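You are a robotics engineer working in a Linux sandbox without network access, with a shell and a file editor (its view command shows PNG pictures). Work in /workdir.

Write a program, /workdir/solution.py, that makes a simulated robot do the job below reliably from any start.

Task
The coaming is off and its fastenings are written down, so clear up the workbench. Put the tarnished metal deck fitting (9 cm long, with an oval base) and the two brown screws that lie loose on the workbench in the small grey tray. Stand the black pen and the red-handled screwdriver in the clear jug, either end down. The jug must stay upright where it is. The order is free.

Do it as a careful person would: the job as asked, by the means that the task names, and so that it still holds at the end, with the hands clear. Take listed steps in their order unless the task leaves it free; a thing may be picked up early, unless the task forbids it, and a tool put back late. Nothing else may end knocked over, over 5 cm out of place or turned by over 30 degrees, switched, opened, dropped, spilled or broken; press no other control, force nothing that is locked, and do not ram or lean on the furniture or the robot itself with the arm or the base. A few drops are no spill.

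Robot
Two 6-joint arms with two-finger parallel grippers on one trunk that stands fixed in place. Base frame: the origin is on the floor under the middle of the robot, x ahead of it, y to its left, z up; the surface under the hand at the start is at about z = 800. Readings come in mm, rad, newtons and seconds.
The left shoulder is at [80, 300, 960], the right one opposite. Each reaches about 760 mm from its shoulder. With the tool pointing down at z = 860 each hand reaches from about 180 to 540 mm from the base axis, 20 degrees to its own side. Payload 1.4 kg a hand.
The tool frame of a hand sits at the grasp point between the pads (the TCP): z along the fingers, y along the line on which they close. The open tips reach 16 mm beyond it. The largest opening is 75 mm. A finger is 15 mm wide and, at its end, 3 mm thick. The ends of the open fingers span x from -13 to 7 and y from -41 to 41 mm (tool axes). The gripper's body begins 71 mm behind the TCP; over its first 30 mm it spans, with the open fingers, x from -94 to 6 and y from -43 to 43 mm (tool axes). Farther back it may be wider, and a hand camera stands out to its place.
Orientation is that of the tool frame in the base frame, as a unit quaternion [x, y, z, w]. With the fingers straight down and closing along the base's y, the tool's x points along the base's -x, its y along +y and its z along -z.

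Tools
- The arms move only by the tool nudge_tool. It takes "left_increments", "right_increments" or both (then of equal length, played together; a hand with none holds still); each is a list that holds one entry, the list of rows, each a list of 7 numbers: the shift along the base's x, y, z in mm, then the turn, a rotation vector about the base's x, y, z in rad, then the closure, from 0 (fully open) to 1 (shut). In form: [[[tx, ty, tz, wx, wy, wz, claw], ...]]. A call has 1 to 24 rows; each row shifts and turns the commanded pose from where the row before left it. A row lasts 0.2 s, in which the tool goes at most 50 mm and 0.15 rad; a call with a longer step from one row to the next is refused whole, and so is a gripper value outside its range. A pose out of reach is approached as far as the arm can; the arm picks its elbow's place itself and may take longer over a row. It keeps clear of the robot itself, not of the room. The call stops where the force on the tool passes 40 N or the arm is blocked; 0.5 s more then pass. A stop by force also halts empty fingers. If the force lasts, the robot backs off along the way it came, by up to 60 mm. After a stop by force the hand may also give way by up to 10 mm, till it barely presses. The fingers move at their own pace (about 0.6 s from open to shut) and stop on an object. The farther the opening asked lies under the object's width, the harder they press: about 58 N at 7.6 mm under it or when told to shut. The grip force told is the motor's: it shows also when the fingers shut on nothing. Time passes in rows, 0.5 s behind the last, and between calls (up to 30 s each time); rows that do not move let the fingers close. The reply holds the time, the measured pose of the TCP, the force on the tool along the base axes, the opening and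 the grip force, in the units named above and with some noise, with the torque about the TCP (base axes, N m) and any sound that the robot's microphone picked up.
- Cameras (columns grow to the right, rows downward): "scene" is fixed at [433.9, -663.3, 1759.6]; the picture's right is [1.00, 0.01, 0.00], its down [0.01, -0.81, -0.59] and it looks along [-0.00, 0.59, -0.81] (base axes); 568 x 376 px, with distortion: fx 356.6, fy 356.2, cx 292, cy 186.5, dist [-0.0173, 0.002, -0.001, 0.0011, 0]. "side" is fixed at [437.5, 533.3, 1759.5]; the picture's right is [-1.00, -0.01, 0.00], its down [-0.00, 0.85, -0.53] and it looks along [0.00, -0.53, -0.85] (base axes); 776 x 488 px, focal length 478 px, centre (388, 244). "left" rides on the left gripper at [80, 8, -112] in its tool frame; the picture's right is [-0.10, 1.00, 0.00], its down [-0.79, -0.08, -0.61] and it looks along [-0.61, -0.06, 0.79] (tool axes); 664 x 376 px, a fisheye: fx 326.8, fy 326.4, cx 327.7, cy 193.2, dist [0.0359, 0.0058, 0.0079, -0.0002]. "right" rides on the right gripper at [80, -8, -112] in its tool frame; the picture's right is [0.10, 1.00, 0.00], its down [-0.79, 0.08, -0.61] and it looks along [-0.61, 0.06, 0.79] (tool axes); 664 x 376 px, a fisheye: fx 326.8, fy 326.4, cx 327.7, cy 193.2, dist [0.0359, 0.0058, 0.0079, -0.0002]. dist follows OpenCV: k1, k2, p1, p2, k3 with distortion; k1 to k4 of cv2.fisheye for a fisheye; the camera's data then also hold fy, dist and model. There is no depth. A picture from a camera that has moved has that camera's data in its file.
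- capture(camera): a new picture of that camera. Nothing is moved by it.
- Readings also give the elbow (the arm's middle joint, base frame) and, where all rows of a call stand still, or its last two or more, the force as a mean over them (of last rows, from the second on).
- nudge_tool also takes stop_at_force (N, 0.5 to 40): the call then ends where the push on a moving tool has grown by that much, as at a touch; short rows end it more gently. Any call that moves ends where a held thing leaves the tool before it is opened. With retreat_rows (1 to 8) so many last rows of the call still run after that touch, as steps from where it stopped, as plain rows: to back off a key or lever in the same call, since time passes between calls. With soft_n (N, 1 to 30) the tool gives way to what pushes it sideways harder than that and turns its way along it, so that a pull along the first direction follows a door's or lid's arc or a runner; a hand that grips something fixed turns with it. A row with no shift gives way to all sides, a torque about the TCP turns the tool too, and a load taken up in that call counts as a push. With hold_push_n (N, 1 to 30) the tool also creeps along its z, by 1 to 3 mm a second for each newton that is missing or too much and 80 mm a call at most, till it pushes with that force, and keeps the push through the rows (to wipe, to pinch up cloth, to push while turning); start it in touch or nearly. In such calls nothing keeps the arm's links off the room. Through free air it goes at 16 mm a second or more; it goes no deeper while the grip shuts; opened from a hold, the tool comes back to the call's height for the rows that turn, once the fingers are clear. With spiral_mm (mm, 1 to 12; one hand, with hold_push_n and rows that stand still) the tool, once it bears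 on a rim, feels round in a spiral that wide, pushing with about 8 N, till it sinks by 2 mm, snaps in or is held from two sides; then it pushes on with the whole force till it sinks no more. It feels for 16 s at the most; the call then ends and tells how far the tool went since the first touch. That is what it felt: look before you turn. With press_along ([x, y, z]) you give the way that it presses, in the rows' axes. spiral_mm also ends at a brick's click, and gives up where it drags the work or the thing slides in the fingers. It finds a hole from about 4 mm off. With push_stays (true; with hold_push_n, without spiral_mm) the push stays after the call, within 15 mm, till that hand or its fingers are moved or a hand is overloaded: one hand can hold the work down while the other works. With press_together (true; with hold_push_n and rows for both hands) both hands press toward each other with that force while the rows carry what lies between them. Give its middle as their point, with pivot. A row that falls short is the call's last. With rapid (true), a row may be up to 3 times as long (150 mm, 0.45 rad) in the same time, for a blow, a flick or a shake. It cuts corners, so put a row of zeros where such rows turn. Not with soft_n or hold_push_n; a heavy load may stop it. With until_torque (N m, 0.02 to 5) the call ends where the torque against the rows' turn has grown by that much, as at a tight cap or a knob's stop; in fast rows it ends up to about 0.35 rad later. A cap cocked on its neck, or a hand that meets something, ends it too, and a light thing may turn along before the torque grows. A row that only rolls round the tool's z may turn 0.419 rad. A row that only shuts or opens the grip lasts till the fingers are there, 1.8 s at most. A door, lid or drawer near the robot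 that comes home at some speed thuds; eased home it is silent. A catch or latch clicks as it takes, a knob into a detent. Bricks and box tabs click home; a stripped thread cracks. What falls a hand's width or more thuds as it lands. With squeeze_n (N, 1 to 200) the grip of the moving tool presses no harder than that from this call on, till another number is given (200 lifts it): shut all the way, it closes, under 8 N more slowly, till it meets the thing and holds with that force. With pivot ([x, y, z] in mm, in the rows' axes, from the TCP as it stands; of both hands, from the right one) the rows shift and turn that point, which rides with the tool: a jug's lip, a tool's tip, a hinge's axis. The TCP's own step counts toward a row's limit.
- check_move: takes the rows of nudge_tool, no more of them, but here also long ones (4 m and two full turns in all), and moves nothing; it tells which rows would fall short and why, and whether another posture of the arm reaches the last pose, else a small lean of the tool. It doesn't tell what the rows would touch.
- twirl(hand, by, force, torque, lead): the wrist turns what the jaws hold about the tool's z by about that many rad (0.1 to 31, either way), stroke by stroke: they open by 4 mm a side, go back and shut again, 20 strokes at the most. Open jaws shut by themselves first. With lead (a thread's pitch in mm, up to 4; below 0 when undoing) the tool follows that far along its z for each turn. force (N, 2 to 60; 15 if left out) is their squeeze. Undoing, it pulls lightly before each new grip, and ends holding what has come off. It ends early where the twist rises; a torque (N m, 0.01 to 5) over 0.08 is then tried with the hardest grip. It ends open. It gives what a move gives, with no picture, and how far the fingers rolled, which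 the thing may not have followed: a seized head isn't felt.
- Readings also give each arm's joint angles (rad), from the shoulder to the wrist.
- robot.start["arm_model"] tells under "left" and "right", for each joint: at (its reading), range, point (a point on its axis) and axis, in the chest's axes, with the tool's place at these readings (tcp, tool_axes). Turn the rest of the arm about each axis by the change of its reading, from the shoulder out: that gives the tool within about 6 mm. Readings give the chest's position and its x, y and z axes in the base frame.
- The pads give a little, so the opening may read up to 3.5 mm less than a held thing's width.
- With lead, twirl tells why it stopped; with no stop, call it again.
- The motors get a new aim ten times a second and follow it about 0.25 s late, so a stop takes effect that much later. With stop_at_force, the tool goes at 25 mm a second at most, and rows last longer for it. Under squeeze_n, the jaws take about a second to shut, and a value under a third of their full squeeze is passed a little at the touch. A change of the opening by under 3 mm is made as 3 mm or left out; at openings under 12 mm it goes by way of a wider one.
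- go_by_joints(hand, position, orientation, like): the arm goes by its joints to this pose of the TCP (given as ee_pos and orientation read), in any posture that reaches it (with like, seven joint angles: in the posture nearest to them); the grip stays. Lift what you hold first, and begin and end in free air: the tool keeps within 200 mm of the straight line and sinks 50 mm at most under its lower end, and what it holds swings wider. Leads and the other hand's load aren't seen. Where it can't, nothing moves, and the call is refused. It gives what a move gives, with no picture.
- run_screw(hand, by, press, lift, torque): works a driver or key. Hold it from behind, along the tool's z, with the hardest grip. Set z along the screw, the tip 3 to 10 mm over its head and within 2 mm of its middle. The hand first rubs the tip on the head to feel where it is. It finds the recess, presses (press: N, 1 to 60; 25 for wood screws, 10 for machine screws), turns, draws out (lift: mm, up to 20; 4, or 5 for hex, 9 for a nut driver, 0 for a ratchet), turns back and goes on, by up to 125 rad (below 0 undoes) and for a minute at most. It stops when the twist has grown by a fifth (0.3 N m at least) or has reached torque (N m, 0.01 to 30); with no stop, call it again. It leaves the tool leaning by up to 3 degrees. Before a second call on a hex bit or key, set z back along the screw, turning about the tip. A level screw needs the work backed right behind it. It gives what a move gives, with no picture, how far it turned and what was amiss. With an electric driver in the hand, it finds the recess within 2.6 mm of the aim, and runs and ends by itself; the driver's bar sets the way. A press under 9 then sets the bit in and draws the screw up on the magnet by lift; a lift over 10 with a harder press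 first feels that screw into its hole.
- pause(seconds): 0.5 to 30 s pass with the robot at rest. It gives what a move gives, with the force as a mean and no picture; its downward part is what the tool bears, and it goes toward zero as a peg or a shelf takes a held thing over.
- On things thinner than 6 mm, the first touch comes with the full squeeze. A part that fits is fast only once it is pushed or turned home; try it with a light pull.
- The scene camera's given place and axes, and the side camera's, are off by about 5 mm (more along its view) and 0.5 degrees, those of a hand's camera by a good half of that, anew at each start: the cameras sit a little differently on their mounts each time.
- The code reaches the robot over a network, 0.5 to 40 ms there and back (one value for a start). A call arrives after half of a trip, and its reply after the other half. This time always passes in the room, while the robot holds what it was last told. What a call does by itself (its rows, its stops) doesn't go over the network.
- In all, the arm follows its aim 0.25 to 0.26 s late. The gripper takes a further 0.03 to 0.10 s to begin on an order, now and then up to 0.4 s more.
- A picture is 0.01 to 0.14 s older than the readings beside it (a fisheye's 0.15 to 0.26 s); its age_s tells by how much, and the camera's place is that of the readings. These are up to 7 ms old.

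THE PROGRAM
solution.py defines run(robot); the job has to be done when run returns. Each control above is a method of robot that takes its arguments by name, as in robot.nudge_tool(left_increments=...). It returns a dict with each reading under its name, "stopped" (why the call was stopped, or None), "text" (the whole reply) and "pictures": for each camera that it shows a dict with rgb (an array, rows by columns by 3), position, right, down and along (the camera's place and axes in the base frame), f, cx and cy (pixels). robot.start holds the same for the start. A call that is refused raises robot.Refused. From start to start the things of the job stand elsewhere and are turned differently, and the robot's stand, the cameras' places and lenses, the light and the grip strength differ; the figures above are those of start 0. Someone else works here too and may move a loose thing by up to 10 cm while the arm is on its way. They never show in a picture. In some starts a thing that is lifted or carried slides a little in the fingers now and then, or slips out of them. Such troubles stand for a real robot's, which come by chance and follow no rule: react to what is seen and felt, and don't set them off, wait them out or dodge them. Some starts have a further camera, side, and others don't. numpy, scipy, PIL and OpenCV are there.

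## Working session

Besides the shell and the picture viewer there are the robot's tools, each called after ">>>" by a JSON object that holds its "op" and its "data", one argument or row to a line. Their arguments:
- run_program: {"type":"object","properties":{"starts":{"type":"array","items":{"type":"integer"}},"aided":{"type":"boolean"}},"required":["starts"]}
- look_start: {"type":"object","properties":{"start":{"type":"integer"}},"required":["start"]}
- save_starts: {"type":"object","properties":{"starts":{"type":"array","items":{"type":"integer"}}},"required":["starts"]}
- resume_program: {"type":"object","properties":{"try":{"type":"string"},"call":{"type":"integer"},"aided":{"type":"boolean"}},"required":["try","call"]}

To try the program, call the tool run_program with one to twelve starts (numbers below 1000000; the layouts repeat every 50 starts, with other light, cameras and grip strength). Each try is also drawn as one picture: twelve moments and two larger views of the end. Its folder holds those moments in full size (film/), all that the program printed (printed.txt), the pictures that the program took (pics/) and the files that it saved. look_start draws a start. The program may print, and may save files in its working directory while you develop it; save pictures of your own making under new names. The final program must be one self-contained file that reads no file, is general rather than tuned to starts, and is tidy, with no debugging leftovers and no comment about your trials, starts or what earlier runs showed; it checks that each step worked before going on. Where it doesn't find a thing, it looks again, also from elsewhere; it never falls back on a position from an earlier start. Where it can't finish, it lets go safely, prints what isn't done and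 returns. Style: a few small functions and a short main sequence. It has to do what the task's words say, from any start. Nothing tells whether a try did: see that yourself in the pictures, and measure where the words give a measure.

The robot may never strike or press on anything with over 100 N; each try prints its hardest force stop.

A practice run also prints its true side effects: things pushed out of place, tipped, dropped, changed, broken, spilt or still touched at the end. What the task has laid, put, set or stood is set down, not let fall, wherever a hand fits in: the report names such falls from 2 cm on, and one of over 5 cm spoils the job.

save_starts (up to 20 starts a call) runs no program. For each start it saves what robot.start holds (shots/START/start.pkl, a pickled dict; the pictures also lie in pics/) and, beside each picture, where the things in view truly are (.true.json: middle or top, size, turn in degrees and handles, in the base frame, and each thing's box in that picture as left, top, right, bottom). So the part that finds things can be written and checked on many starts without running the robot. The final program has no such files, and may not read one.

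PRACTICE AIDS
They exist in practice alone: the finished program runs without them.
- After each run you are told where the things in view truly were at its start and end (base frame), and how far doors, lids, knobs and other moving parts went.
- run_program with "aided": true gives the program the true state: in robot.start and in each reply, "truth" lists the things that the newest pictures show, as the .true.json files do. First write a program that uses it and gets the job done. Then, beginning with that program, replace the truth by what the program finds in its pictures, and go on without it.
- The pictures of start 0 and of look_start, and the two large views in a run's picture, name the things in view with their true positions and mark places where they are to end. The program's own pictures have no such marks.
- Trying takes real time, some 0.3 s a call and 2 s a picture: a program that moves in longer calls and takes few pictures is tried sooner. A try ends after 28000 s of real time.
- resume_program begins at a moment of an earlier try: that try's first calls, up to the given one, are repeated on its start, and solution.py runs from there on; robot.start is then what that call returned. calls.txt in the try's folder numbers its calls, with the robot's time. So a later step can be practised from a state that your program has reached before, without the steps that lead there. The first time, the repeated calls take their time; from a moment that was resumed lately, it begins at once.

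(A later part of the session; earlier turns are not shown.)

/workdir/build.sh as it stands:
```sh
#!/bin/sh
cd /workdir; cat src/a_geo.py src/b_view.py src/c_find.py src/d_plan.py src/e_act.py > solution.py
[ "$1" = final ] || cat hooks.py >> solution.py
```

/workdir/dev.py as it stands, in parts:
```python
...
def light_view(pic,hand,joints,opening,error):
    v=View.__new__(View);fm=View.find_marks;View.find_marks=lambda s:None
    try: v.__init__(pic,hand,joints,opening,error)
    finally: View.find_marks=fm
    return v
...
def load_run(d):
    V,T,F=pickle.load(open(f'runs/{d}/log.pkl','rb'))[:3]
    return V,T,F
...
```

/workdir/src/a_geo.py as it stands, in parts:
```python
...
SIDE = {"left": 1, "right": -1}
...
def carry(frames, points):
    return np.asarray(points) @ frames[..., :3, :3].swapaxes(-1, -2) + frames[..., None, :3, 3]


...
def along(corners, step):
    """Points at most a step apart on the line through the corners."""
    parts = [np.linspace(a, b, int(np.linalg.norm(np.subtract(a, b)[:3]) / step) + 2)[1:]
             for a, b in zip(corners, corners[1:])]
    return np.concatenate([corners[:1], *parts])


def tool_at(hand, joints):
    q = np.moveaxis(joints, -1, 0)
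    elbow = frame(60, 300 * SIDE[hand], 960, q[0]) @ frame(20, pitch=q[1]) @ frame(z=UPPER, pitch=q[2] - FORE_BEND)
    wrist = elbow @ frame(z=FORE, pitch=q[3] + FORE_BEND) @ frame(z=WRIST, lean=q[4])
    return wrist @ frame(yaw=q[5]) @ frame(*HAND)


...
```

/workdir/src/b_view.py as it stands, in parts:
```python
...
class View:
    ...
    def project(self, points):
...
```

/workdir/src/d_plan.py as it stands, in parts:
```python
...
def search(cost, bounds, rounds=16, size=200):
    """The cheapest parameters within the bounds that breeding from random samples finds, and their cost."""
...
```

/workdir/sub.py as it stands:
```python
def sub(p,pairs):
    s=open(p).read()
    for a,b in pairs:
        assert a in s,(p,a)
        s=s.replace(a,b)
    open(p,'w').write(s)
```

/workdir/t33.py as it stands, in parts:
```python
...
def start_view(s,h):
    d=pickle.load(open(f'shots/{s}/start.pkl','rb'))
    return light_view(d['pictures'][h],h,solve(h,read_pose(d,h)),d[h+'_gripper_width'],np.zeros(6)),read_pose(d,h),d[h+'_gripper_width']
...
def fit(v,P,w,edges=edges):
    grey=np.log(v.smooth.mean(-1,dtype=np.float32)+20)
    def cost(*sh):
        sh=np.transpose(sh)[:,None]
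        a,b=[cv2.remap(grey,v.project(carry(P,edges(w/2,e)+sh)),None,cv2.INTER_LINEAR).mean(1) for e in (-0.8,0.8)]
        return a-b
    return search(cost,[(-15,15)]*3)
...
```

```bash
cd /workdir && cat src/e_act.py
```

```text
# ---------------------------------------------------------------- one arm

class Arm:
    """Moves in true poses: what its camera's views have shown about the errors of its readings is made up for."""

    def __init__(self, robot, hand):
        self.robot, self.hand, self.reading = robot, hand, robot.start
        self.aim, self.opening, self.load, self.grip = self.read(), self.width(), None, None
        self.learn([])

    def read(self):
        pose = frame(*self.reading[f"{self.hand}_ee_pos"])
        pose[:3, :3] = Rotation.from_quat(self.reading[f"{self.hand}_orientation"]).as_matrix()
        return pose

    def width(self):
        return self.reading[f"{self.hand}_gripper_width"]

    def holds(self):
        return self.load is not None and self.width() > 1.2

    def learn(self, views):
        own = [view for view in views if view.hand == self.hand]
        self.postures = np.reshape([view.joints for view in own], (-1, 6))
        self.weights = np.linalg.solve(error_covariance(own), np.ravel([view.error for view in own])) if own else []

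    def errors(self, joints):
        return (error_link(joints.reshape(-1, 6), self.postures) @ self.weights).reshape(joints.shape)

    def joints(self, poses):
        return solve(self.hand, offset(poses, -self.errors(solve(self.hand, poses))))

    def poses(self, joints):
        return offset(tool_at(self.hand, joints), self.errors(joints))

    def pose(self):
        return self.poses(solve(self.hand, self.read()))

    def balls(self, poses, joints):
        if self.load is None:
            return hand_balls(poses, joints, self.opening)
        load = carry_balls(poses @ np.linalg.inv(self.grip), outline(self.load))
        return np.concatenate([hand_balls(poses, joints, self.width()), load], -2)

    def play(self, aims, **options):
        """Send the tool through these poses, as its readings have them; tells whether all of them were played."""
        closure = float(np.clip(1 - self.opening / 75, 0, 1))
        for first in range(0, len(aims), 24):
            part = aims[first:first + 24]
            rows = [[*np.roll(change(a, b), 3).tolist(), closure] for a, b in zip([self.aim, *part], part)]
            self.reading = self.robot.nudge_tool(**{f"{self.hand}_increments": [rows]}, **options)
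            self.aim, stopped = part[-1], self.reading["stopped"]
            if stopped or "short by" in self.reading["text"] or apart(self.aim, self.read()) > 60:
                self.aim = self.read()
                require(not stopped or "left the tool" in stopped, stopped)
                return False
        return True

    def follow(self, corners, pace):
        """Go through the corners; where a call is cut short, go on from there."""
        for _ in range(4):
            if self.play(even_steps([self.aim, *corners], pace)):
                return
            gaps = [apart(self.aim, corner) for corner in corners]
            if gaps[-1] < 25:
                return
            corners = corners[min(np.argmin(gaps) + 1, len(corners) - 1):]
        raise Trouble(f"the {self.hand} arm falls short")

    def travel(self, room, pose):
        self.follow(tool_at(self.hand, plan_route(self, room, solve(self.hand, self.aim), self.joints(pose))), 35)

    def sink(self, depth):
        """Creep down till the tool bears on something, or has gone about that deep."""
        bottom = self.read()[2, 3] - depth
        while True:
            self.aim = self.read()
            self.play([self.aim] * 5, hold_push_n=3, press_along=[0, 0, -1])
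            sunk, self.aim = self.aim[2, 3] - self.read()[2, 3], self.read()
            if sunk < 3 or self.aim[2, 3] < bottom:
                return

    def touch_down(self, pose):
        """Go straight down till something is touched near this pose; tells how far above the pose that was."""
        for height in (45, 20):
            self.follow([tool_at(self.hand, self.joints(frame(z=height) @ pose))], 14)
            self.aim = self.read()  # the next move makes up for the arm's lag
        self.sink(self.pose()[2, 3] - pose[2, 3] + 10)
        return self.pose()[2, 3] - pose[2, 3]

    def set_fingers(self, opening):
        self.opening = opening
        self.play([self.aim] * 3)

    def rise(self, height):
        """Go straight up. As the joints' friction turns round, it draws the tool toward the shoulder."""
        outward = frame(yaw=solve(self.hand, self.aim)[0])[:2, 0]
        self.follow([frame(*6 * outward, z) @ self.aim for z in (25, height + 15)], 16)
        self.aim = offset(self.aim, change(self.aim, self.read()) / 2)  # half the gap is the lag on the way down

    def let_go(self):
        self.load = None
        self.set_fingers(self.width() + 14)
        self.rise(HOVER)

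    def view(self):
        self.reading = self.robot.pause(seconds=0.5)
        joints = solve(self.hand, self.read())
        picture = self.robot.capture(camera=self.hand)["pictures"][self.hand]
        return View(picture, self.hand, joints, self.width(), self.errors(joints))


# ---------------------------------------------------------------- the job

SURE = {"tray": 0.4, "screwdriver": 0.5, "jug": 0.28, "pen": 0.52, "fitting": 0.6, "screw": 0.28}  # least scores
LOOKOUTS = (470, 330, -1.05, 0.35), (450, 170, -0.26, 0.25), (300, 100, -0.44, 0.04), (270, 290, 0, 0), (290, 440, 0, 0)


class Job:
    def __init__(self, robot):
        self.robot, self.views, self.clutter = robot, [], False
        self.arms = [Arm(robot, hand) for hand in SIDE]
        tray, jug = Thing("tray", 130, 90, 0), Thing("jug", 120, 120, 0)
        self.loose = [Thing("screw", 37, 10, 4, tray), Thing("screw", 37, 10, 4, tray), Thing("fitting", 86, 35, 3, tray),
                      Thing("pen", 132, 12, 5.5, jug), Thing("screwdriver", 133, 26, 13, jug)]
        self.things = [tray, jug, *self.loose]

    def others(self, thing=None):
        return [other for other in self.things if other is not thing and other.pose is not None and not other.done]

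    def room(self, without=None):
        return Room(self.others(without), self.clutter)

    def nearest_arm(self, thing):
        return min(self.arms, key=lambda arm: abs(thing.pose[1, 3] - 300 * SIDE[arm.hand]))

    def park(self, arms):
        for arm in arms:
            pose = tool(290, 440 * SIDE[arm.hand], 1005)
            if np.linalg.norm(arm.pose()[:3, 3] - pose[:3, 3]) > 40:
                arm.travel(self.room(), pose)

    def keep(self, views):
        self.views += views
        for arm in self.arms:
            arm.learn(self.views)

    def look_round(self):
        """Views of the whole bench, from above everything that stands on it; from other places each time."""
        self.park(self.arms)
        views, turn = [], RANDOM.uniform(0, 0.3) * bool(self.views)
        for arm in self.arms:
            arm.opening, side = 0, SIDE[arm.hand]
            for x, y, yaw, tilt in LOOKOUTS:
                arm.travel(Room([]), tool(x, y * side, 1005, (yaw + turn) * side, tilt))
                views.append(arm.view())
        for camera in sorted(set(self.robot.start["pictures"]) - set(SIDE)):
            views.append(View(self.robot.capture(camera=camera)["pictures"][camera]))
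        register(views, self.views[:12], 160)
        for view in views:
            view.find_marks()
        register(views, self.views[:12])
        self.keep(views)
        return views

    def survey(self):
        """Find the goals, what still lies on the bench, and what else is in the way."""
        views = self.look_round()
        odd = mosaic(views, "odd", grid(2, BENCH + 5))
        near, far = bench_extent(odd)
        self.bench, found = [(near, -600), (far, 600)], []
        for thing in sorted(self.things, key=lambda thing: (thing.done, list(SURE).index(thing.kind))):
            score, pose = locate(thing, views, found, self.bench)
            thing.lost = score < SURE[thing.kind] * (1.3 if thing.done else 1)
            if not thing.lost:
                turn = handle_direction(pose, views) if thing.kind == "jug" else heading(pose)
                thing.pose, thing.done = frame(*pose[:3, 3], turn), False
                found.append(thing)
        points = grid(2, BENCH)
        strange = (odd > 0.6) & (gaps_to(found, points) > 15) & (points[..., 0] < far)
        self.clutter = ndimage.binary_opening(strange, np.ones((11, 11)))
        self.clutter |= (points[..., 0] < near) | (points[..., 0] > far + 18)  # a rail runs behind the bench

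    def inspect(self, arm, thing, next_pose):
        """Look closely at the thing's place. If it has been moved, look from farther off, and then closely again."""
        wide = False
        for _ in range(4):
            arm.travel(self.room(), plan_look(arm, self.room(), self.room(thing), thing, next_pose, wide))
            view = arm.view()
            register([view], self.views[:12] + self.views[12:][-6:], 30)
            self.keep([view])
            place, reach = thing.pose[:2, 3], 20 if thing.kind == "jug" else 125
            score, pose = locate(thing, [view], self.others(thing), self.bench, place, reach)
            seen = score > SURE[thing.kind]
            if seen:
                thing.pose = frame(*pose[:3, 3], heading(thing.pose if thing.kind == "jug" else pose))
                if not wide and np.linalg.norm(pose[:2, 3] - place) < 15:
                    return
            elif wide:
                break
            wide = not seen
        thing.lost = True
        raise Trouble(f"the {thing.kind} isn't where it was")

    def stopover(self, thing):
        return OnBench(self.nearest_arm(thing.goal), self.room(thing))

    def surroundings(self, thing):
        """What the thing must not touch as it is put down, and what it may."""
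        return Room(self.others(thing), self.clutter, thing.goal), Room([other for other in self.loose if other.done])

    def plan_pick(self, thing, arms):
        """The cost, arm, tool pose, grip, opening and spot that bring the thing to its goal, or else nearer to it."""
        room, surroundings, plans = self.room(), self.surroundings(thing), []
        for spot, arm in product([InJug() if thing.goal.kind == "jug" else InTray(), self.stopover(thing)], arms):
            def cost(*values):
                _, grips, pick = picking(arm, room, thing, thing.pose, *values[:6])
                return pick + putting(arm, *surroundings, thing, grips, spot, *values[6:])[1]
            values, least = search(cost, grip_bounds(thing, spot.to_stand) + spot.bounds)
            plans.append((least, arm, *picking(arm, room, thing, thing.pose, *values[:6])[:2], values[5], spot))
        return min(plans, key=lambda plan: plan[0])

    def plan_put(self, arm, spot):
        plan = partial(putting, arm, *self.surroundings(arm.load), arm.load, arm.grip, spot)
        values, least = search(lambda *values: plan(*values)[1], spot.bounds)
        require(least < IMPOSSIBLE, f"there is no room for the {arm.load.kind}")
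        return plan(*values)[0]

    def pick(self, thing):
        """Take the thing; tells with which arm, and the spot that the grip is meant for."""
        near = self.nearest_arm(thing), self.nearest_arm(thing.goal)
        _, arm, pose, *_ = self.plan_pick(thing, [arm for arm in self.arms if arm in near])
        self.park([other for other in self.arms if other is not arm])
        arm.opening = 75
        self.inspect(arm, thing, frame(z=HOVER) @ pose)
        cost, _, pose, grip, arm.opening, spot = self.plan_pick(thing, [arm])
        require(cost < IMPOSSIBLE, f"there is no good grip on the {thing.kind}")
        arm.travel(self.room(), frame(z=HOVER) @ pose)
        if arm.touch_down(pose) < 22:
            arm.set_fingers(min(arm.opening, thing.width + 12))
            arm.sink(10)  # leaning fingers come off the bench as they close
            arm.load, arm.grip = thing, grip
            arm.set_fingers(0)
        arm.rise(HOVER)
        require(arm.holds(), f"the {thing.kind} isn't in the fingers")
        thing.pose, thing.lost = None, True
        return arm, spot

    def put(self, arm, spot):
        """Set the arm's load down at the spot, and let go only where it lands about as low as planned."""
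        thing = arm.load
        for leeway in spot.leeway + np.array([0, 5, 15]):
            if spot.is_goal:
                self.inspect(arm, thing.goal, frame(z=spot.rise) @ self.plan_put(arm, spot))
            pose = self.plan_put(arm, spot)
            arm.travel(self.room(), frame(z=spot.rise) @ pose)
            require(arm.holds(), f"the {thing.kind} has slipped out")
            if arm.touch_down(pose) < leeway or not arm.holds():
                rest = pose @ np.linalg.inv(arm.grip)
                thing.pose = rest if spot.is_goal else frame(*rest[:2, 3], BENCH + thing.level, heading(rest))
                thing.done, thing.lost = spot.is_goal, False
                return arm.let_go()
            arm.rise(spot.rise)
        raise Trouble(f"the {thing.kind} can't be set down")

    def free_hands(self):
        """Set down what the hands still hold: on a free part of the bench, or else on what lies below."""
        for arm in self.arms:
            for _ in range(2):
                if arm.holds():
                    self.attempt(lambda: self.put(arm, self.stopover(arm.load)))
            if arm.holds():
                self.attempt(lambda: arm.sink(400))
                self.attempt(arm.let_go)
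            arm.load = None

    def attempt(self, step):
        try:
            step()
            return True
        except (Trouble, self.robot.Refused) as trouble:
            print(trouble)
            return False

    def stow(self, thing):
        """Bring the thing to its goal, by way of the bench if it needs another grip."""
        for _ in range(5):
            if not (thing.done or thing.lost or thing.goal.lost):
                self.attempt(lambda: self.put(*self.pick(thing)))
                self.free_hands()


def run(robot):
    job = Job(robot)
    for arm in job.arms:
        job.attempt(lambda: arm.rise(90))
    job.attempt(job.survey)
    for _ in range(4):
        for thing in job.loose:
            job.stow(thing)
        if job.attempt(job.survey) and all(thing.done for thing in job.loose):
            return
    job.attempt(lambda: job.park(job.arms))
    for thing in job.loose:
        if not thing.done:
            print(f"not done: the {thing.kind} isn't known to be in the {thing.goal.kind}")
```

```bash
cd /workdir && cat hooks.py t33.py t22.py; cat solution.py | tail -40
```

```text
# ======== dev hooks
import pickle as _pk, time as _tm, traceback as _tb
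cv2.setNumThreads(1)
try:
    import ctypes as _ct
        for _fn in ('openblas_set_num_threads', 'openblas_set_num_threads64_', 'scipy_openblas_set_num_threads', 'scipy_openblas_set_num_threads64_'):
            if hasattr(_ct.CDLL(_l), _fn): getattr(_ct.CDLL(_l), _fn)(1)
except Exception: pass
_LOG, _EV, _S = [], open('events.txt', 'w'), {'known': {}, 'costs': []}
_CALLS = open('moves.txt', 'w')
def _say(*a): print('%6.1f' % _S.get('t', 0), *a, file=_EV, flush=True)
def _f(T): return '(%.0f,%.0f|%.0f)' % (*T[:2, 3], np.degrees(np.arctan2(T[1, 0], T[0, 0])))
def _tf(T): return '(%.0f,%.0f,%.0f|h%.0f t%.0f l%.0f)' % (*T[:3, 3], np.degrees(np.arctan2(-T[0, 1], T[1, 1])), np.degrees(np.arctan2(-T[2, 0], -T[2, 2])), np.degrees(np.arcsin(T[2, 1])))
_NAMES = {'tray': 'screw tray', 'jug': 'measuring jug', 'screw': 'old bronze screw', 'fitting': 'fairlead', 'pen': 'black pen', 'screwdriver': 'red screwdriver'}
def _near(kind, near):
    c = [t for t in _S.get('truth') or [] if t['name'] == _NAMES[kind]]
    return min(c, key=lambda t: np.linalg.norm(np.subtract(t['centre'], near[:3, 3]))) if c else None
def _true(kind, near):
    t = _near(kind, near)
    if not t: return ''
    a = np.radians(t['yaw']); p = np.array(t['centre'][:2]) - 16 * (kind == 'jug') * np.array([np.cos(a), np.sin(a)])
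    per = 360 if kind in ('pen', 'screwdriver') else 180
    return 'off(%.0f,%.0f,%.0f) z%.0f' % (*(near[:2, 3] - p), (kind != 'jug') * ((np.degrees(np.arctan2(near[1, 0], near[0, 0]) - a) + 180 * (kind == 'pen') + per / 2) % per - per / 2), t['centre'][2])
def _moves(truth):
    K = _S['known']
    for t in truth or []:
        old = K.setdefault(t['name'], [])
        if 'centre' not in t: continue
        d = [np.linalg.norm(np.subtract(t['centre'], c)) for c in old]
        if d and min(d) > 4 and len(old) >= sum(u['name'] == t['name'] for u in truth) and _S.get('t', 0) > 45:
            _say('   MOVED', t['name'], np.round(t['centre']), 'by %.0f' % min(d))
        if not d or min(d) > 4: old.append(t['centre'])
class _Robot:
    def __init__(s, r): s.r, s.start, s.Refused = r, r.start, r.Refused; _moves(r.start.get('truth'))
    def __getattr__(s, n):
        def call(**k):
            r = getattr(s.r, n)(**k)
            if 'time_s' in r: _S['t'] = r['time_s']
            if n == 'capture': _S['truth'] = r.get('truth'); _moves(_S['truth'])
            if n != 'capture': print('%.1f' % _S.get('t', 0), n, [(h, len(v[0])) for h, v in k.items() if 'incr' in h], *[(h[0], np.round(r[h + '_ee_pos']).tolist(), np.round(r[h + '_ft_force']).tolist(), r[h + '_gripper_width']) for h in SIDE if h + '_increments' in k], file=_CALLS)
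            if r.get('stopped'): _say('STOPPED', r['stopped'])
            for line in r.get('text', '').split('\n'):
                if any(w in line for w in ('sound', 'thud', 'short', 'reach', 'click', 'heard')): _say('TEXT', line[:200])
            return r
        return call
def _wrap(owner, name, after):
    old = owner[name] if isinstance(owner, dict) else getattr(owner, name)
    def new(*a, **k):
        try: r = old(*a, **k)
        except Trouble as e:
            if not getattr(e, 'said', 0): _say('TROUBLE', name, e); e.said = 1
            raise
        after(r, *a); return r
    if isinstance(owner, dict): owner[name] = new
    else: setattr(owner, name, new)
_vi = View.__init__
def _view_init(s, *a, **k):
    _vi(s, *a, **k); s.args = a[:4]; s.truth = _S.get('truth'); s.t = _S.get('t'); s.guess = s.error; s.held = None; _LOG.append(s)
View.__init__ = _view_init
def _av(v, arm):
    if arm.load is not None:
        v.held = (arm.load.kind, arm.grip, arm.read())
        P = arm.pose() @ np.linalg.inv(arm.grip); t = _near(arm.load.kind, P)
        if t: _say('  held v%d' % _LOG.index(v), arm.load.kind, 'w', arm.width(), 'true centre in planned frame', carry(np.linalg.inv(P), [t['centre']])[0].round())
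_wrap(Arm, 'view', _av)
_FINDS = []
def _loc(r, th, views, others, *a):
    _FINDS.append((th.kind, [_LOG.index(v) for v in views], r, [(o.kind, o.pose) for o in others], a))
    e = views[0].error - views[0].guess
    _say('find', th.kind, 'v%d' % _LOG.index(views[0]), '%.2f' % r[0], _f(r[1]), 'done' if th.done else _true(th.kind, r[1]), 'reg %.1fdeg %.1fmm' % (np.degrees(np.linalg.norm(e[:3])), np.linalg.norm(e[3:])) if len(views) == 1 else '')
_wrap(globals(), 'locate', _loc)
_wrap(globals(), 'search', lambda r, *a: _S['costs'].append(round(float(r[1]), 1)))
def _pp(r, job, th, arms): _say('plan_pick', th.kind, r[1].hand, _tf(r[2]), 'open %.0f' % r[4], type(r[5]).__name__, _S['costs'][-2 * len(arms):]); _S['costs'] = []
_wrap(Job, 'plan_pick', _pp)
_wrap(Job, 'plan_put', lambda r, job, arm, spot: _say('plan_put', type(spot).__name__, _tf(r), _S['costs'][-1], 'clear %.0f' % job.surroundings(arm.load)[0].clearance(hand_balls(r, arm.joints(r), arm.load.width + 10))))
_wrap(Arm, 'touch_down', lambda r, arm, pose: _say('  touch high %.1f' % r, 'miss', change(pose, arm.pose())[3:5].round(1), np.degrees(change(pose, arm.pose())[:3]).round(1), 'Fz', arm.reading[arm.hand + '_ft_force'][2], 'w', arm.width()))
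def _td(r, arm, pose):
    if arm.load is not None:
        arm.robot.capture(camera='scene'); P = arm.pose() @ np.linalg.inv(arm.grip); t = _near(arm.load.kind, P)
        if t: _say('  landed', arm.load.kind, 'true-est', np.subtract(t['centre'], P[:3, 3]).round(), 'z', t['centre'][2], 'tilt', t.get('tilt'))
_wrap(Arm, 'touch_down', _td)
_otd = Arm.touch_down
def _pre(arm, pose):
    if arm.load is not None and arm.load.goal.kind == 'jug' and pose[2, 3] > 880:
        arm.robot.capture(camera='scene'); P = arm.pose() @ np.linalg.inv(arm.grip); t = _near(arm.load.kind, P)
        if t: _say('  hover est-plan %.0f' % (arm.pose()[2, 3] - pose[2, 3] - InJug.rise), 'true foot over rim', t['foot_top_z'][0] - 945, 'true-est', np.subtract(t['centre'], P[:3, 3]).round())
    return _otd(arm, pose)
Arm.touch_down = _pre
_wrap(Arm, 'sink', lambda r, arm, d: d == 10 and _say('  resink z %.1f' % arm.pose()[2, 3]))
_wrap(Arm, 'set_fingers', lambda r, arm, o: _say('  grip %.0f -> w %.1f f %.0f' % (o, arm.width(), arm.reading[arm.hand + '_grip_force'])))
_wrap(Arm, 'rise', lambda r, arm, h: _say('  rose w %.1f z %.0f' % (arm.width(), arm.pose()[2, 3])))
def _fo(r, arm, *a):
    c = change(arm.aim, arm.read())
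    if np.linalg.norm(c[3:]) > 32 or np.linalg.norm(c[:3]) > 0.08: _say('  LAG', c[3:].round(), np.degrees(c[:3]).round())
_wrap(Arm, 'follow', _fo)
def _pr(r, arm, room, *a):
    fr = room.free_air(arm.balls(arm.poses(r), r))
    if fr.min() < 15: _say('  route free %.0f (%.0f,%.0f)' % (fr.min(), fr[0], fr[-1]))
_wrap(globals(), 'plan_route', _pr)
for _n in ('pick', 'put', 'survey', 'inspect', 'park'): _wrap(Job, _n, lambda *a: None)
_run = run
def run(robot):
    t0 = _tm.process_time()
    try: _run(_Robot(robot))
    finally:
        _CALLS.close()
        _say('end cpu %.0f' % (_tm.process_time() - t0))
        _say('maxrss', __import__('resource').getrusage(0).ru_maxrss // 1000)
        _pk.dump(([(*(list(v.args) + [None, None, 0])[:4], v.error) if len(v.args) > 1 else (v.args[0], None, None, 0, v.error) for v in _LOG], [(v.t, v.truth, v.held) for v in _LOG], _FINDS), open('log.pkl', 'wb'))
# camera mount error from the fingers' outline
from dev import *
def start_view(s,h):
    d=pickle.load(open(f'shots/{s}/start.pkl','rb'))
    return light_view(d['pictures'][h],h,solve(h,read_pose(d,h)),d[h+'_gripper_width'],np.zeros(6)),read_pose(d,h),d[h+'_gripper_width']
def edges(gap,e):
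    line=along([(6,gap+14+e,-24),(6,gap+7+e,-5),(6+e,gap+3+e,16+e),(6+e,gap-e,16+e),(-6,gap-e,16),(-13,gap-e,8),(-30,gap-e,-15)],2)
    return np.r_[line,line*[1,-1,1]]
def fit(v,P,w,edges=edges):
    grey=np.log(v.smooth.mean(-1,dtype=np.float32)+20)
    def cost(*sh):
        sh=np.transpose(sh)[:,None]
        a,b=[cv2.remap(grey,v.project(carry(P,edges(w/2,e)+sh)),None,cv2.INTER_LINEAR).mean(1) for e in (-0.8,0.8)]
        return a-b
    return search(cost,[(-15,15)]*3)
if __name__=='__main__':
    ims=[];labs=[];R=[]
    for s in range(40):
        for h in SIDE:
            v,P,w=start_view(s,h);sh,c=fit(v,P,w);R.append((*sh,c))
            if s in (0,7,11,12) :
                im=cv2.resize(v.picture['rgb'][...,::-1],None,fx=3,fy=3,interpolation=cv2.INTER_CUBIC)
                for q,col in ((0*sh,(0,0,255)),(sh,(0,255,0))):
                    for p in v.project(carry(P,edges(w/2,0)+q)): cv2.circle(im,tuple(int(x) for x in (p+.5)*3),1,col,-1)
                c0=(v.project(carry(P,[(0,0,16)]))[0]*3).astype(int);ims.append(im[c0[1]-70:c0[1]+180,c0[0]-370:c0[0]+370]);labs.append(f'{s} {h} {sh.round(1)}')
    R=np.array(R);print('mean',R.mean(0),'sd',R.std(0));print(R[:30].reshape(-1,8).round(1));pickle.dump(R,open('cache2/mount.pk','wb'))
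    mont(ims,'v/a.png',cols=2,labels=labs)
# offline planner check on true layouts (no hand errors)
from dev import *
from truth import truth
exec(open('src/e_act.py').read())
def mkjob(s):
    job=Job.__new__(Job);job.arms=[]
    for h in SIDE:
        a=Arm.__new__(Arm);a.hand=h;a.learn([]);a.load=None;a.opening=75;job.arms.append(a)
    job.things=make_things();job.loose=job.things[2:];job.clutter=from_truth(truth(s),job.things)
    return job
def tf(T): return '(%.0f,%.0f,%.0f|h%.0f t%.0f l%.0f)' % (*T[:3, 3], np.degrees(np.arctan2(-T[0, 1], T[1, 1])), np.degrees(np.arctan2(-T[2, 0], -T[2, 2])), np.degrees(np.arcsin(T[2, 1])))
if __name__=='__main__':
  kinds=sys.argv[1].split(',');_s=search;C=[]
  def search(*a,**k):
    r=_s(*a,**k);C.append(r);return r
  for s in (map(int,sys.argv[2:]) if sys.argv[2:] else range(40)):
    job=mkjob(s)
    for th in job.loose:
        if th.kind not in kinds: continue
        C.clear();arms=list({job.nearest_arm(th),job.nearest_arm(th.goal)})
        try: c,arm,pose,grip,op,spot=job.plan_pick(th,arms);txt=f'{arm.hand[0]} {tf(pose)} {type(spot).__name__} sl {slack(arm.joints(pose)):.2f} {slack(arm.joints(frame(z=70)@pose)):.2f} cl {job.room().clearance(hand_balls(pose,arm.joints(pose),op)):.0f}'
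        except Trouble: txt='FAIL'
        print(s,th.kind,th.pose[:2,3].round(),round(np.degrees(heading(th.pose))),txt,[round(c[1]) for c in C],flush=True)
import numpy as np
def run(robot):
    def show(tag):
        T=robot.capture(camera='scene')['truth']
        print(tag,[(t['name'][-6:],t['centre'],t['tilt'],t['yaw']) for t in T if t['name'] in('red screwdriver','black pen')])
    show('held');c=1-40/75
    robot.nudge_tool(right_increments=[[[0]*6+[c]]*2]);show('open')
    for i in range(2): robot.pause(seconds=1);show('wait')
    for i in range(3):
        r=robot.nudge_tool(right_increments=[[[2,1,12,0,0,0,c]]]);show('up %s'%r['right_ee_pos'])
```

```bash
cd /workdir && cat ev.py s1.py t20.py; ls runs; nproc
```

```text
import sys,re
# terse view of events: only what is unusual
for d in sys.argv[1:]:
    print('==',d);L=open(f'runs/{d}/events.txt').read().split('\n');last=''
    for l in L:
        show=False
        if re.search('TROUBLE|TEXT|LAG|route free|end cpu',l): show=True
        if 'MOVED' in l and re.search('jug|tray|wedge|battery|charger',l): show=True
        m=re.search(r'find (\w+) v\d+ ([-\d.]+) \S+ off\(([-\d]+),([-\d]+),([-\d]+)\)',l)
        if m:
            k,s,x,y,a=m.group(1),*map(float,m.groups()[1:])
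            if (x*x+y*y)**.5>(11 if k=='fitting' else 6) or abs(a)>12 or s<{'jug':.35,'pen':.3,'fitting':.35,'screw':.45}.get(k,.6): show=True
        m=re.search(r'touch high ([-\d.]+) miss \[\s*([-\d.]+)\s+([-\d.]+)',l)
        if m and (abs(float(m.group(1)))>6 or max(abs(float(m.group(2))),abs(float(m.group(3))))>5): show=True
        m=re.search(r'held v\d+ (\w+) .*frame \[(.*)\]',l)
        if m:
            v=[float(x) for x in m.group(2).split()];v[2]-=16*(m.group(1)=='fitting')
            show=max(map(abs,v))>8
        if 'plan_p' in l: last=l
        if show:
            if 'touch' in l or 'gripped' in l:
                if last: print(last);last=''
            print(l[:150])
from dev import *
import sys
ims=[];labs=[]
for a in sys.argv[1:]:
    d,idx=a.split(':');V,T,F=load_run(d)
    for i in map(int,idx.split(',')):
        v=light_view(*V[i]);im=V[i][0]['rgb'][...,::-1].copy()
        for k,ids,(sc,pose),_,_ in F:
            if ids==[i]: draw_thing(im,v,k,pose)
        ims.append(im);labs.append(f'{d} v{i}')
mont(ims,'v/a.png',cols=2,labels=labs)
import sys;sys.argv=['x']
src=open('fake.py').read().replace('import cProfile;cProfile.runctx("G[\\"run\\"](R())",globals(),{},"/tmp/fk/prof")','')
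exec(src[:src.index('import cProfile')] if 'import cProfile' in src else src)
import time
r=G['_Robot'](R());j=G['Job'](r);t=time.process_time();j.survey();print('survey',time.process_time()-t)
th=j.loose[3];t=time.process_time();_,arm,pose,*_=j.plan_pick(th,j.arms[1:]);print('plan',time.process_time()-t)
try: j.inspect(arm,th,pose)
except Exception as e: print(repr(e))
print(time.process_time()-t)
arm.touch_down(pose);arm.rise(70)
arm.load,arm.grip=th,G['picking'](arm,j.room(),th,th.pose,-54,1,-.4,0,0,50)[1];print(j.plan_put(arm,G['InJug']()).round(2));arm.let_go();j.free_hands()
003_start4
004_start1
004_start4
005_start7
006_start1
007_start50
007_start52
007_start53
007_start54
007_start56
007_start58
007_start61
007_start62
007_start63
007_start64
007_start66
007_start69
008_start3
009_start0
009_start2
010_start0
011_start0
011_start2
011_start3
011_start4
011_start5
011_start6
011_start7
011_start8
012_start10
012_start4
012_start6
012_start7
012_start8
012_start9
013_start10
013_start11
013_start12
013_start13
013_start14
013_start8
2
```

>>> {"op": "resume_program", "data": {
  "try": "013_start8",
  "call": 206,
  "aided": true
}}

```text
start 8: the program ran to its end; ended at 387 s after 13 calls; force stops 0; side effects: none; picture: runs/014_start8/film.png
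truly, at the start (base frame, mm): red screwdriver middle [438.0, -203.0, 813.0], turned -84.0 degrees; measuring jug middle [539.0, -31.0, 872.0], turned 89.0 degrees; black pen middle [602.0, -178.0, 806.0], turned -157.0 degrees; old bronze screw middle [454.0, 95.0, 805.0], turned -150.0 degrees; screw tray middle [446.0, 327.0, 816.0], turned -127.0 degrees; old bronze screw middle [340.0, 257.0, 805.0], turned -122.0 degrees; fairlead middle [672.0, 146.0, 820.0], turned -78.0 degrees; spare pack release button middle [523.0, -390.0, 825.0], slid to -0.0 (shut 0.0, open 4.0); battery pack middle [580.0, -390.0, 822.0], turned 180.0 degrees; wooden wedge middle [620.0, 340.0, 809.0], turned -180.0 degrees; wooden wedge middle [620.0, 386.0, 809.0], turned -180.0 degrees; wooden wedge middle [620.0, 432.0, 809.0], turned -180.0 degrees; battery charger middle [610.0, -535.0, 824.0], turned 90.0 degrees; aft toe rail middle [738.0, 293.0, 819.0], turned 90.0 degrees; forward toe rail middle [738.0, -352.0, 819.0], turned 90.0 degrees; sanding block middle [805.0, 310.0, 815.0], turned 92.0 degrees
truly, at the end (base frame, mm): red screwdriver middle [539.0, -52.0, 855.0], turned -162.0 degrees; measuring jug middle [539.0, -31.0, 872.0], turned 88.0 degrees; black pen middle [561.0, -26.0, 867.0], turned 46.0 degrees; old bronze screw middle [467.0, 362.0, 807.0], turned 140.0 degrees; screw tray middle [446.0, 324.0, 816.0], turned -126.0 degrees; old bronze screw middle [462.0, 354.0, 808.0], turned 147.0 degrees; fairlead middle [441.0, 317.0, 827.0], turned 56.0 degrees; long screwdriver middle [795.0, 19.0, 813.0], turned -92.0 degrees; wooden wedge middle [620.0, 432.0, 809.0], turned -180.0 degrees; wooden wedge middle [620.0, 386.0, 809.0], turned -180.0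 degrees; spare pack release button middle [523.0, -390.0, 825.0], slid to -0.0 (shut 0.0, open 4.0); battery pack middle [580.0, -390.0, 822.0], turned 180.0 degrees; forward toe rail middle [738.0, -352.0, 819.0], turned 90.0 degrees; wooden wedge middle [620.0, 340.0, 809.0], turned -180.0 degrees; aft toe rail middle [738.0, 292.0, 819.0], turned 90.0 degrees; rubber mallet middle [845.0, -390.0, 825.0], turned 93.0 degrees
truly, parts that move: spare pack release button slides from 0 (shut) to 4 (open) mm: -0 at the start, -0 to -0 on the way, -0 at the end
held [('driver', [553.0, -45.0, 868.0], 74, -158.0), ('ck pen', [560.0, -26.0, 867.0], 72, 47.0)]
open [('driver', [539.0, -53.0, 855.0], 49, -162.0), ('ck pen', [561.0, -26.0, 867.0], 72, 46.0)]
wait [('driver', [539.0, -53.0, 855.0], 49, -162.0), ('ck pen', [561.0, -26.0, 867.0], 72, 46.0)]
wait [('driver', [539.0, -52.0, 855.0], 49, -162.0), ('ck pen', [561.0, -26.0, 867.0], 72, 46.0)]
up [560.0, -39.5, 936.4] [('driver', [539.0, -52.0, 855.0], 49, -162.0), ('ck pen', [561.0, -26.0, 867.0], 72, 46.0)]
up [561.5, -38.1, 945.4] [('driver', [539.0, -52.0, 855.0], 49, -162.0), ('ck pen', [561.0, -26.0, 867.0], 72, 46.0)]
up [564.7, -37.2, 957.4] [('driver', [539.0, -52.0, 855.0], 49, -162.0), ('ck pen', [561.0, -26.0, 867.0], 72, 46.0)]
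```

```bash
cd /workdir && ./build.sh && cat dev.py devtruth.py
export OMP_NUM_THREADS=1 OPENBLAS_NUM_THREADS=1
cat > t34.py <<'E'
from t33 import *
np.set_printoptions(precision=1,suppress=True,linewidth=200)
for d in ['013_start8','013_start10','013_start11','013_start12','013_start13','013_start14','012_start4','012_start7']:
    V,T,F=load_run(d);s=int(d.split('start')[1])
    for h in SIDE:
        v,P,w=start_view(s,h);sh,c=fit(v,P,w);R=[]
        for a in V:
            if a[1]==h and a[3]>70:
                v=light_view(*a[:4],np.zeros(6));R.append(np.r_[fit(v,tool_at(h,a[2]),a[3])[0]])
        print(d,h,'start',sh,round(c,2),'|',*R)
E
python3 t34.py
```

```text
import sys,time,pickle,glob,os
for _f in ('src/a_geo.py','src/b_view.py','src/c_find.py','src/d_plan.py','devtruth.py'):
    if os.path.exists(_f): exec(compile(open(_f).read(),_f,'exec'))
from mont import mont
np.set_printoptions(suppress=True,precision=2,linewidth=200)
def read_pose(r,h):
    T=np.eye(4);T[:3,3]=r[h+'_ee_pos'];T[:3,:3]=Rotation.from_quat(r[h+'_orientation']).as_matrix();return T
def view_of(l,error=np.zeros(6)):
    h=l['cam']
    return View(l['pic'],h,solve(h,read_pose(l['read'],h)),l['read'][h+'_gripper_width'],error) if h in SIDE else View(l['pic'],error=error)
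def light_view(pic,hand,joints,opening,error):
    v=View.__new__(View);fm=View.find_marks;View.find_marks=lambda s:None
    try: v.__init__(pic,hand,joints,opening,error)
    finally: View.find_marks=fm
    return v
def load2(s):
    D,T=pickle.load(open(f'cache2/{s}.pkl','rb'));return [light_view(*d) for d in D],T
def starts2(): return sorted(int(os.path.basename(f)[:-4]) for f in glob.glob('cache2/*.pkl'))
def load_run(d):
    V,T,F=pickle.load(open(f'runs/{d}/log.pkl','rb'))[:3]
    return V,T,F
def draw_thing(im,view,kind,pose,col=(0,255,0),s=1):
    L,W={'tray':(130,90),'jug':(120,120),'screw':(37,10),'fitting':(86,35),'pen':(132,12),'screwdriver':(133,26)}[kind]
    b=outline(Thing(kind,L,W,0))
    if kind in('tray','jug'): pts=b[::6,:3]
    else: pts=np.array([(-L/2,-W/2,0),(L/2,-W/2,0),(L/2,W/2,0),(-L/2,W/2,0),(L/2+6,0,0)])
    for p in view.project(carry(pose,pts)): cv2.circle(im,tuple(int(x) for x in (p+.5)*s),1,col,-1)
# dev helpers: things and clutter from the truth list (exec after src files)
def make_things():
    tray, jug = Thing("tray", 130, 90, 0), Thing("jug", 120, 120, 0)
    return [tray, jug, Thing("screw", 37, 10, 4, tray), Thing("screw", 37, 10, 4, tray), Thing("fitting", 86, 35, 3, tray),
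            Thing("pen", 132, 12, 5.5, jug), Thing("screwdriver", 133, 26, 13, jug)]
NAMES={'tray':'screw tray','jug':'measuring jug','screw':'old bronze screw','fitting':'fairlead','pen':'black pen','screwdriver':'red screwdriver'}
def true_pose(thing,t):
    yaw=np.radians(t['yaw']);P=frame(*t['centre'][:2],BENCH+thing.level,yaw)
    if thing.kind=='jug': P=P@frame(-20)
    if thing.kind=='pen': P=P@frame(yaw=np.pi)
    return P
def from_truth(T,things):
    used=set()
    for th in things:
        for i,t in enumerate(T):
            if t['name']==NAMES[th.kind] and i not in used: used.add(i);th.pose=true_pose(th,t);break
    clutter=np.zeros((450,780),np.uint8)
    for t in T:
        if t['name'] in ('battery pack','battery charger','wooden wedge'):
            l,w,_=t['size'];P=carry(frame(*t['centre'],np.radians(t['yaw'])),np.array([[l,w,0],[l,-w,0],[-l,-w,0],[-l,w,0]])/2)[:,:2]
            cv2.fillConvexPoly(clutter,np.round((P-CORNER)/2).astype(np.int32)[:,::-1],1)
            if t['name']=='battery pack': x=t['centre'][0];clutter[int((x+140-120)/2):]=1;clutter[:int((x-290-120)/2)]=1
    return clutter>0
013_start8 left start [-1.1  1.5 -4.8] -0.36 | [-1.   1.8 -4.6] [-0.9  1.9 -4.5] [-0.9  1.9 -5.6] [-0.4  2.4 -4.9] [-0.8  2.5 -4.6]
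013_start8 right start [-1.   1.2 -2.3] -0.43 | [-0.9  1.2 -2.4] [-1.3  1.3 -2.2] [-1.4  1.8 -2.2]
013_start10 left start [-3.1  2.6 -1.9] -0.51 | [-3.1  2.3 -1.5] [-3.3  2.4 -1.5] [-3.1  2.9 -2.2] [-2.7  2.3 -1.7]
013_start10 right start [ 2.6  0.9 -4.1] -0.39 | [ 1.8  1.  -4.4] [ 2.5  0.7 -4.5]
013_start11 left start [ 4.5  1.8 -8.5] -0.44 | [ 4.9  1.6 -8.9] [ 4.4  1.6 -8.5] [ 4.8  1.6 -8.7] [ 5.   2.  -8.7] [ 5.   1.6 -9.1] [ 4.6  1.7 -8.4] [ 4.8  1.5 -9. ] [ 4.7  1.8 -8.1] [ 4.7  1.7 -8.8] [ 4.4  1.9 -8.5] [ 4.5  1.8 -8.4] [ 4.7  1.9 -8.7] [ 4.6  1.9 -8.8] [ 5.2  1.7 -8.5] [ 5.   1.5 -8.3] [ 4.9  1.8 -8.3] [ 4.7  1.6 -8.5] [ 4.8  1.9 -8.5] [ 4.4  1.8 -8.1]
013_start11 right start [-4.4  1.1  1.4] -0.47 | [-3.7 -0.3  1.4] [-4.4 -0.1  0.9] [-3.7  1.3  1.4] [-4.   1.4  1.3] [-4.2 -0.   1.3] [-4.1 -0.1  1.4] [-4.3 -0.3  1.1] [-4.3  0.3  0.9] [-4.2 -0.   0.9] [-4.4  0.2  1. ] [-4.3 -0.2  1.3] [-4.7 -0.1  1.3] [-4.4  0.1  1.8] [-4.5 -0.   1.2] [-4.4 -0.   1.2]
013_start12 left start [-1.7 -2.1 -5.7] -0.57 | [-1.8 -1.8 -5.7] [-1.7 -1.9 -5. ] [-1.9 -2.5 -6.3]
013_start12 right start [ 2.7  1.8 -1.6] -0.45 | [-1.   0.   6.8] [ 3.8  2.  -1. ] [ 3.1  1.9 -1.1] [ 3.   1.2 -1.6]
013_start13 left start [-3.4 -0.7 -2.2] -0.52 | [-3.4 -0.  -2.9] [-3.4 -0.3 -2.7] [-3.1 -0.5 -2.8] [-3.  -0.3 -2.6] [-3.7 -0.7 -2.5] [-4.  -0.6 -2.2]
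013_start13 right start [-8.3 10.3 11.5] -0.33 | [ 1.   3.2 -4.7] [ 1.6  4.6 -4.2] [ 1.1  3.4 -5.3]
013_start14 left start [-2.6 -1.1 -1.8] -0.48 | [-2.7 -0.7 -2.3] [-2.5 -1.3 -2.4] [-2.5 -1.2 -2.2] [-2.2 -1.1 -3. ] [-1.9 -1.1 -2.2]
013_start14 right start [ 2.6 -3.1 -6.5] -0.45 | [ 2.4 -3.5 -6.7] [ 2.  -3.  -6.8] [ 2.4 -2.9 -7.1]
012_start4 left start [-3.2  2.  -5.8] -0.49 | [-2.9  2.2 -5.6] [-3.   2.1 -5.6] [-3.   2.6 -5.5] [-2.8  2.7 -5.4]
012_start4 right start [-0.9 -0.7  0.3] -0.52 | [-2.1 -0.4  3.1] [-1.2 -0.5  0.5] [-1.4 -0.7  0.3] [-1.  -0.3  0.4] [-1.1 -0.6 -0. ]
012_start7 left start [ 0.7 -1.2 -2.7] -0.58 | [ 0.8 -1.2 -3.5] [-0.  -1.1 -3.2] [ 0.5 -1.7 -3.5]
012_start7 right start [ 1.   1.2 -3.5] -0.29 | [ -6.6   1.3 -14.4] [ 1.9  1.  -2.5] [ 1.4 -0.2 -3.2] [ 0.9  0.3 -2.8] [ 1.9  1.3 -2.9]
```

```bash
cd /workdir && export OMP_NUM_THREADS=1 OPENBLAS_NUM_THREADS=1
cat > t35.py <<'E'
from t33 import *
np.set_printoptions(precision=1,suppress=True,linewidth=200)
def rim(gap,e):
    line=along([(6,gap+14+e,-27),(6,gap+7+e,-8),(6+e,gap+3+e,13+e),(6+e,gap-e,13+e),(-6,gap-e,13),(-13,gap-e,5),(-30,gap-e,-18)],2)
    return np.r_[line,line*[1,-1,1]]
def fit2(v,P,w,clip,prior,e=0.8,signed=True):
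    grey=np.log(v.smooth.mean(-1,dtype=np.float32)+20)
    def cost(*sh):
        sh=np.transpose(sh)
        a,b=[cv2.remap(grey,v.project(carry(P,rim(w/2,k)+sh[:,None])),None,cv2.INTER_LINEAR) for k in (-e,e)]
        d=np.tanh((a-b)/clip)
        return (d if signed else -abs(d)).mean(1)+((sh/prior)**2).sum(1)
    return search(cost,[(-10,10)]*3)
G=[]
for d in sorted(glob.glob('runs/01[123]_*')):
    d=d[5:]
    try: V,T,F=load_run(d)
    except Exception: continue
    s=int(d.split('start')[1])
    for h in SIDE:
        g=[start_view(s,h)]+[(light_view(*a[:4],np.zeros(6)),tool_at(h,a[2]),a[3]) for a in V if a[1]==h and a[3]>70][:6]
        if len(g)>2: G.append((d,h,g))
print(sum(len(g[2]) for g in G))
for kw in [dict(clip=.3,prior=30),dict(clip=.15,prior=30),dict(clip=.3,prior=30,signed=False),dict(clip=.6,prior=40,e=1.)]:
    E=[];M=[];bad=[]
    for d,h,g in G:
        R=np.array([fit2(*x,**kw)[0] for x in g]);m=np.median(R,0);M.append(m);e=np.linalg.norm(R-m,axis=1);E+=list(e)
        bad+=[(d,h,i,round(x,1)) for i,x in enumerate(e) if x>3]
    print(kw,'med',np.median(E).round(2),'p95',np.percentile(E,95).round(1),'mean',np.mean(M,0),np.std(M,0),bad)
E
time python3 t35.py
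```

```text
165Traceback (most recent call last):
  File "/workdir/t35.py", line 27, in <module>
    R=np.array([fit2(*x,**kw)[0] for x in g]);m=np.median(R,0);M.append(m);e=np.linalg.norm(R-m,axis=1);E+=list(e)
                ~~~~^^^^^^^^^
  File "/workdir/t35.py", line 13, in fit2
    return search(cost,[(-10,10)]*3)
  File "src/d_plan.py", line 51, in search
    costs = cost(*samples.T)
  File "/workdir/t35.py", line 11, in cost
    d=np.tanh((a-b)/clip)
               ~^~
ValueError: operands could not be broadcast together with shapes (1000,102) (1000,110) 

real	0m2.154s
user	0m1.570s
sys	0m0.581s
```

```bash
cd /workdir && export OMP_NUM_THREADS=1 OPENBLAS_NUM_THREADS=1
python3 - <<'E'
from sub import sub
sub('t35.py',[("""    line=along([(6,gap+14+e,-27),(6,gap+7+e,-8),(6+e,gap+3+e,13+e),(6+e,gap-e,13+e),(-6,gap-e,13),(-13,gap-e,5),(-30,gap-e,-18)],2)
""","""    L=along([(6,14,-27,0,1,0),(6,7,-8,0,1,0),(6,3,13,1,1,1),(6,0,13,1,-1,1),(-6,0,13,0,-1,0),(-13,0,5,0,-1,0),(-30,0,-18,0,-1,0)],2)
    line=L[:,:3]+e*L[:,3:]+[0,gap,0]
""")])
E
time python3 t35.py
```

```text
165
{'clip': 0.3, 'prior': 30} med 0.52 p95 1.5 mean [-0.5  0.3  0.3] [2.2 1.7 2.1] [('011_start3', 'left', 2, np.float64(3.4))]
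{'clip': 0.15, 'prior': 30} med 0.65 p95 2.1 mean [-0.5  0.3  0.4] [2.  1.7 1.6] [('011_start2', 'left', 6, np.float64(3.6)), ('011_start3', 'left', 2, np.float64(3.4)), ('012_start7', 'right', 1, np.float64(10.1))]
{'clip': 0.3, 'prior': 30, 'signed': False} med 0.4 p95 1.1 mean [-0.5  0.3  0.4] [2.2 1.6 2.2] [('013_start13', 'right', 0, np.float64(3.3))]
{'clip': 0.6, 'prior': 40, 'e': 1.0} med 0.44 p95 1.3 mean [-0.5  0.3  0.2] [2.2 1.7 2.4] [('011_start3', 'left', 2, np.float64(4.4)), ('012_start7', 'right', 1, np.float64(10.0))]
real	0m53.339s
user	0m51.525s
sys	0m2.910s
```

```bash
cd /workdir && export OMP_NUM_THREADS=1 OPENBLAS_NUM_THREADS=1
python3 - <<'E'
from sub import sub
sub('t35.py',[("for kw in [dict(clip=.3,prior=30),dict(clip=.15,prior=30),dict(clip=.3,prior=30,signed=False),dict(clip=.6,prior=40,e=1.)]:","for kw in [dict(clip=.3,prior=30,signed=False),dict(clip=.3,prior=50,signed=False),dict(clip=.5,prior=50,signed=False)]:"),
("    print(kw,","    print([m for m,g in zip(M,G) if g[0]=='013_start11']);A=np.array([fit2(*start_view(s,h),**kw)[0] for s in range(40) for h in SIDE]);print(A.mean(0),A.std(0),np.sort(np.linalg.norm(A,axis=1))[-6:])\n    print(kw,")])
E
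time python3 t35.py
```

```text
165
[array([ 4.3,  1.6, -4.2]), array([-3.8, -0.1,  3.6])]
[-0.3  0.   0.5] [2.3 1.8 2.3] [5.9 6.3 6.5 6.6 6.9 6.9]
{'clip': 0.3, 'prior': 30, 'signed': False} med 0.41 p95 1.1 mean [-0.5  0.3  0.4] [2.2 1.6 2.2] []
[array([ 4.5,  1.6, -4.7]), array([-4.1, -0. ,  4.1])]
[-0.3  0.   0.6] [2.4 1.8 2.6] [6.4 6.7 6.9 7.2 7.3 7.5]
{'clip': 0.3, 'prior': 50, 'signed': False} med 0.45 p95 1.2 mean [-0.6  0.3  0.4] [2.2 1.7 2.5] [('013_start13', 'right', 0, np.float64(3.7))]
[array([ 4.7,  1.7, -5. ]), array([-4.1, -0. ,  4.3])]
[-0.3  0.1  0.4] [2.4 1.8 2.6] [6.3 7.  7.1 7.1 7.3 7.6]
{'clip': 0.5, 'prior': 50, 'signed': False} med 0.43 p95 1.1 mean [-0.5  0.3  0.3] [2.3 1.7 2.5] [('013_start13', 'right', 0, np.float64(3.3))]
real	1m21.573s
user	1m19.044s
sys	0m3.806s
```

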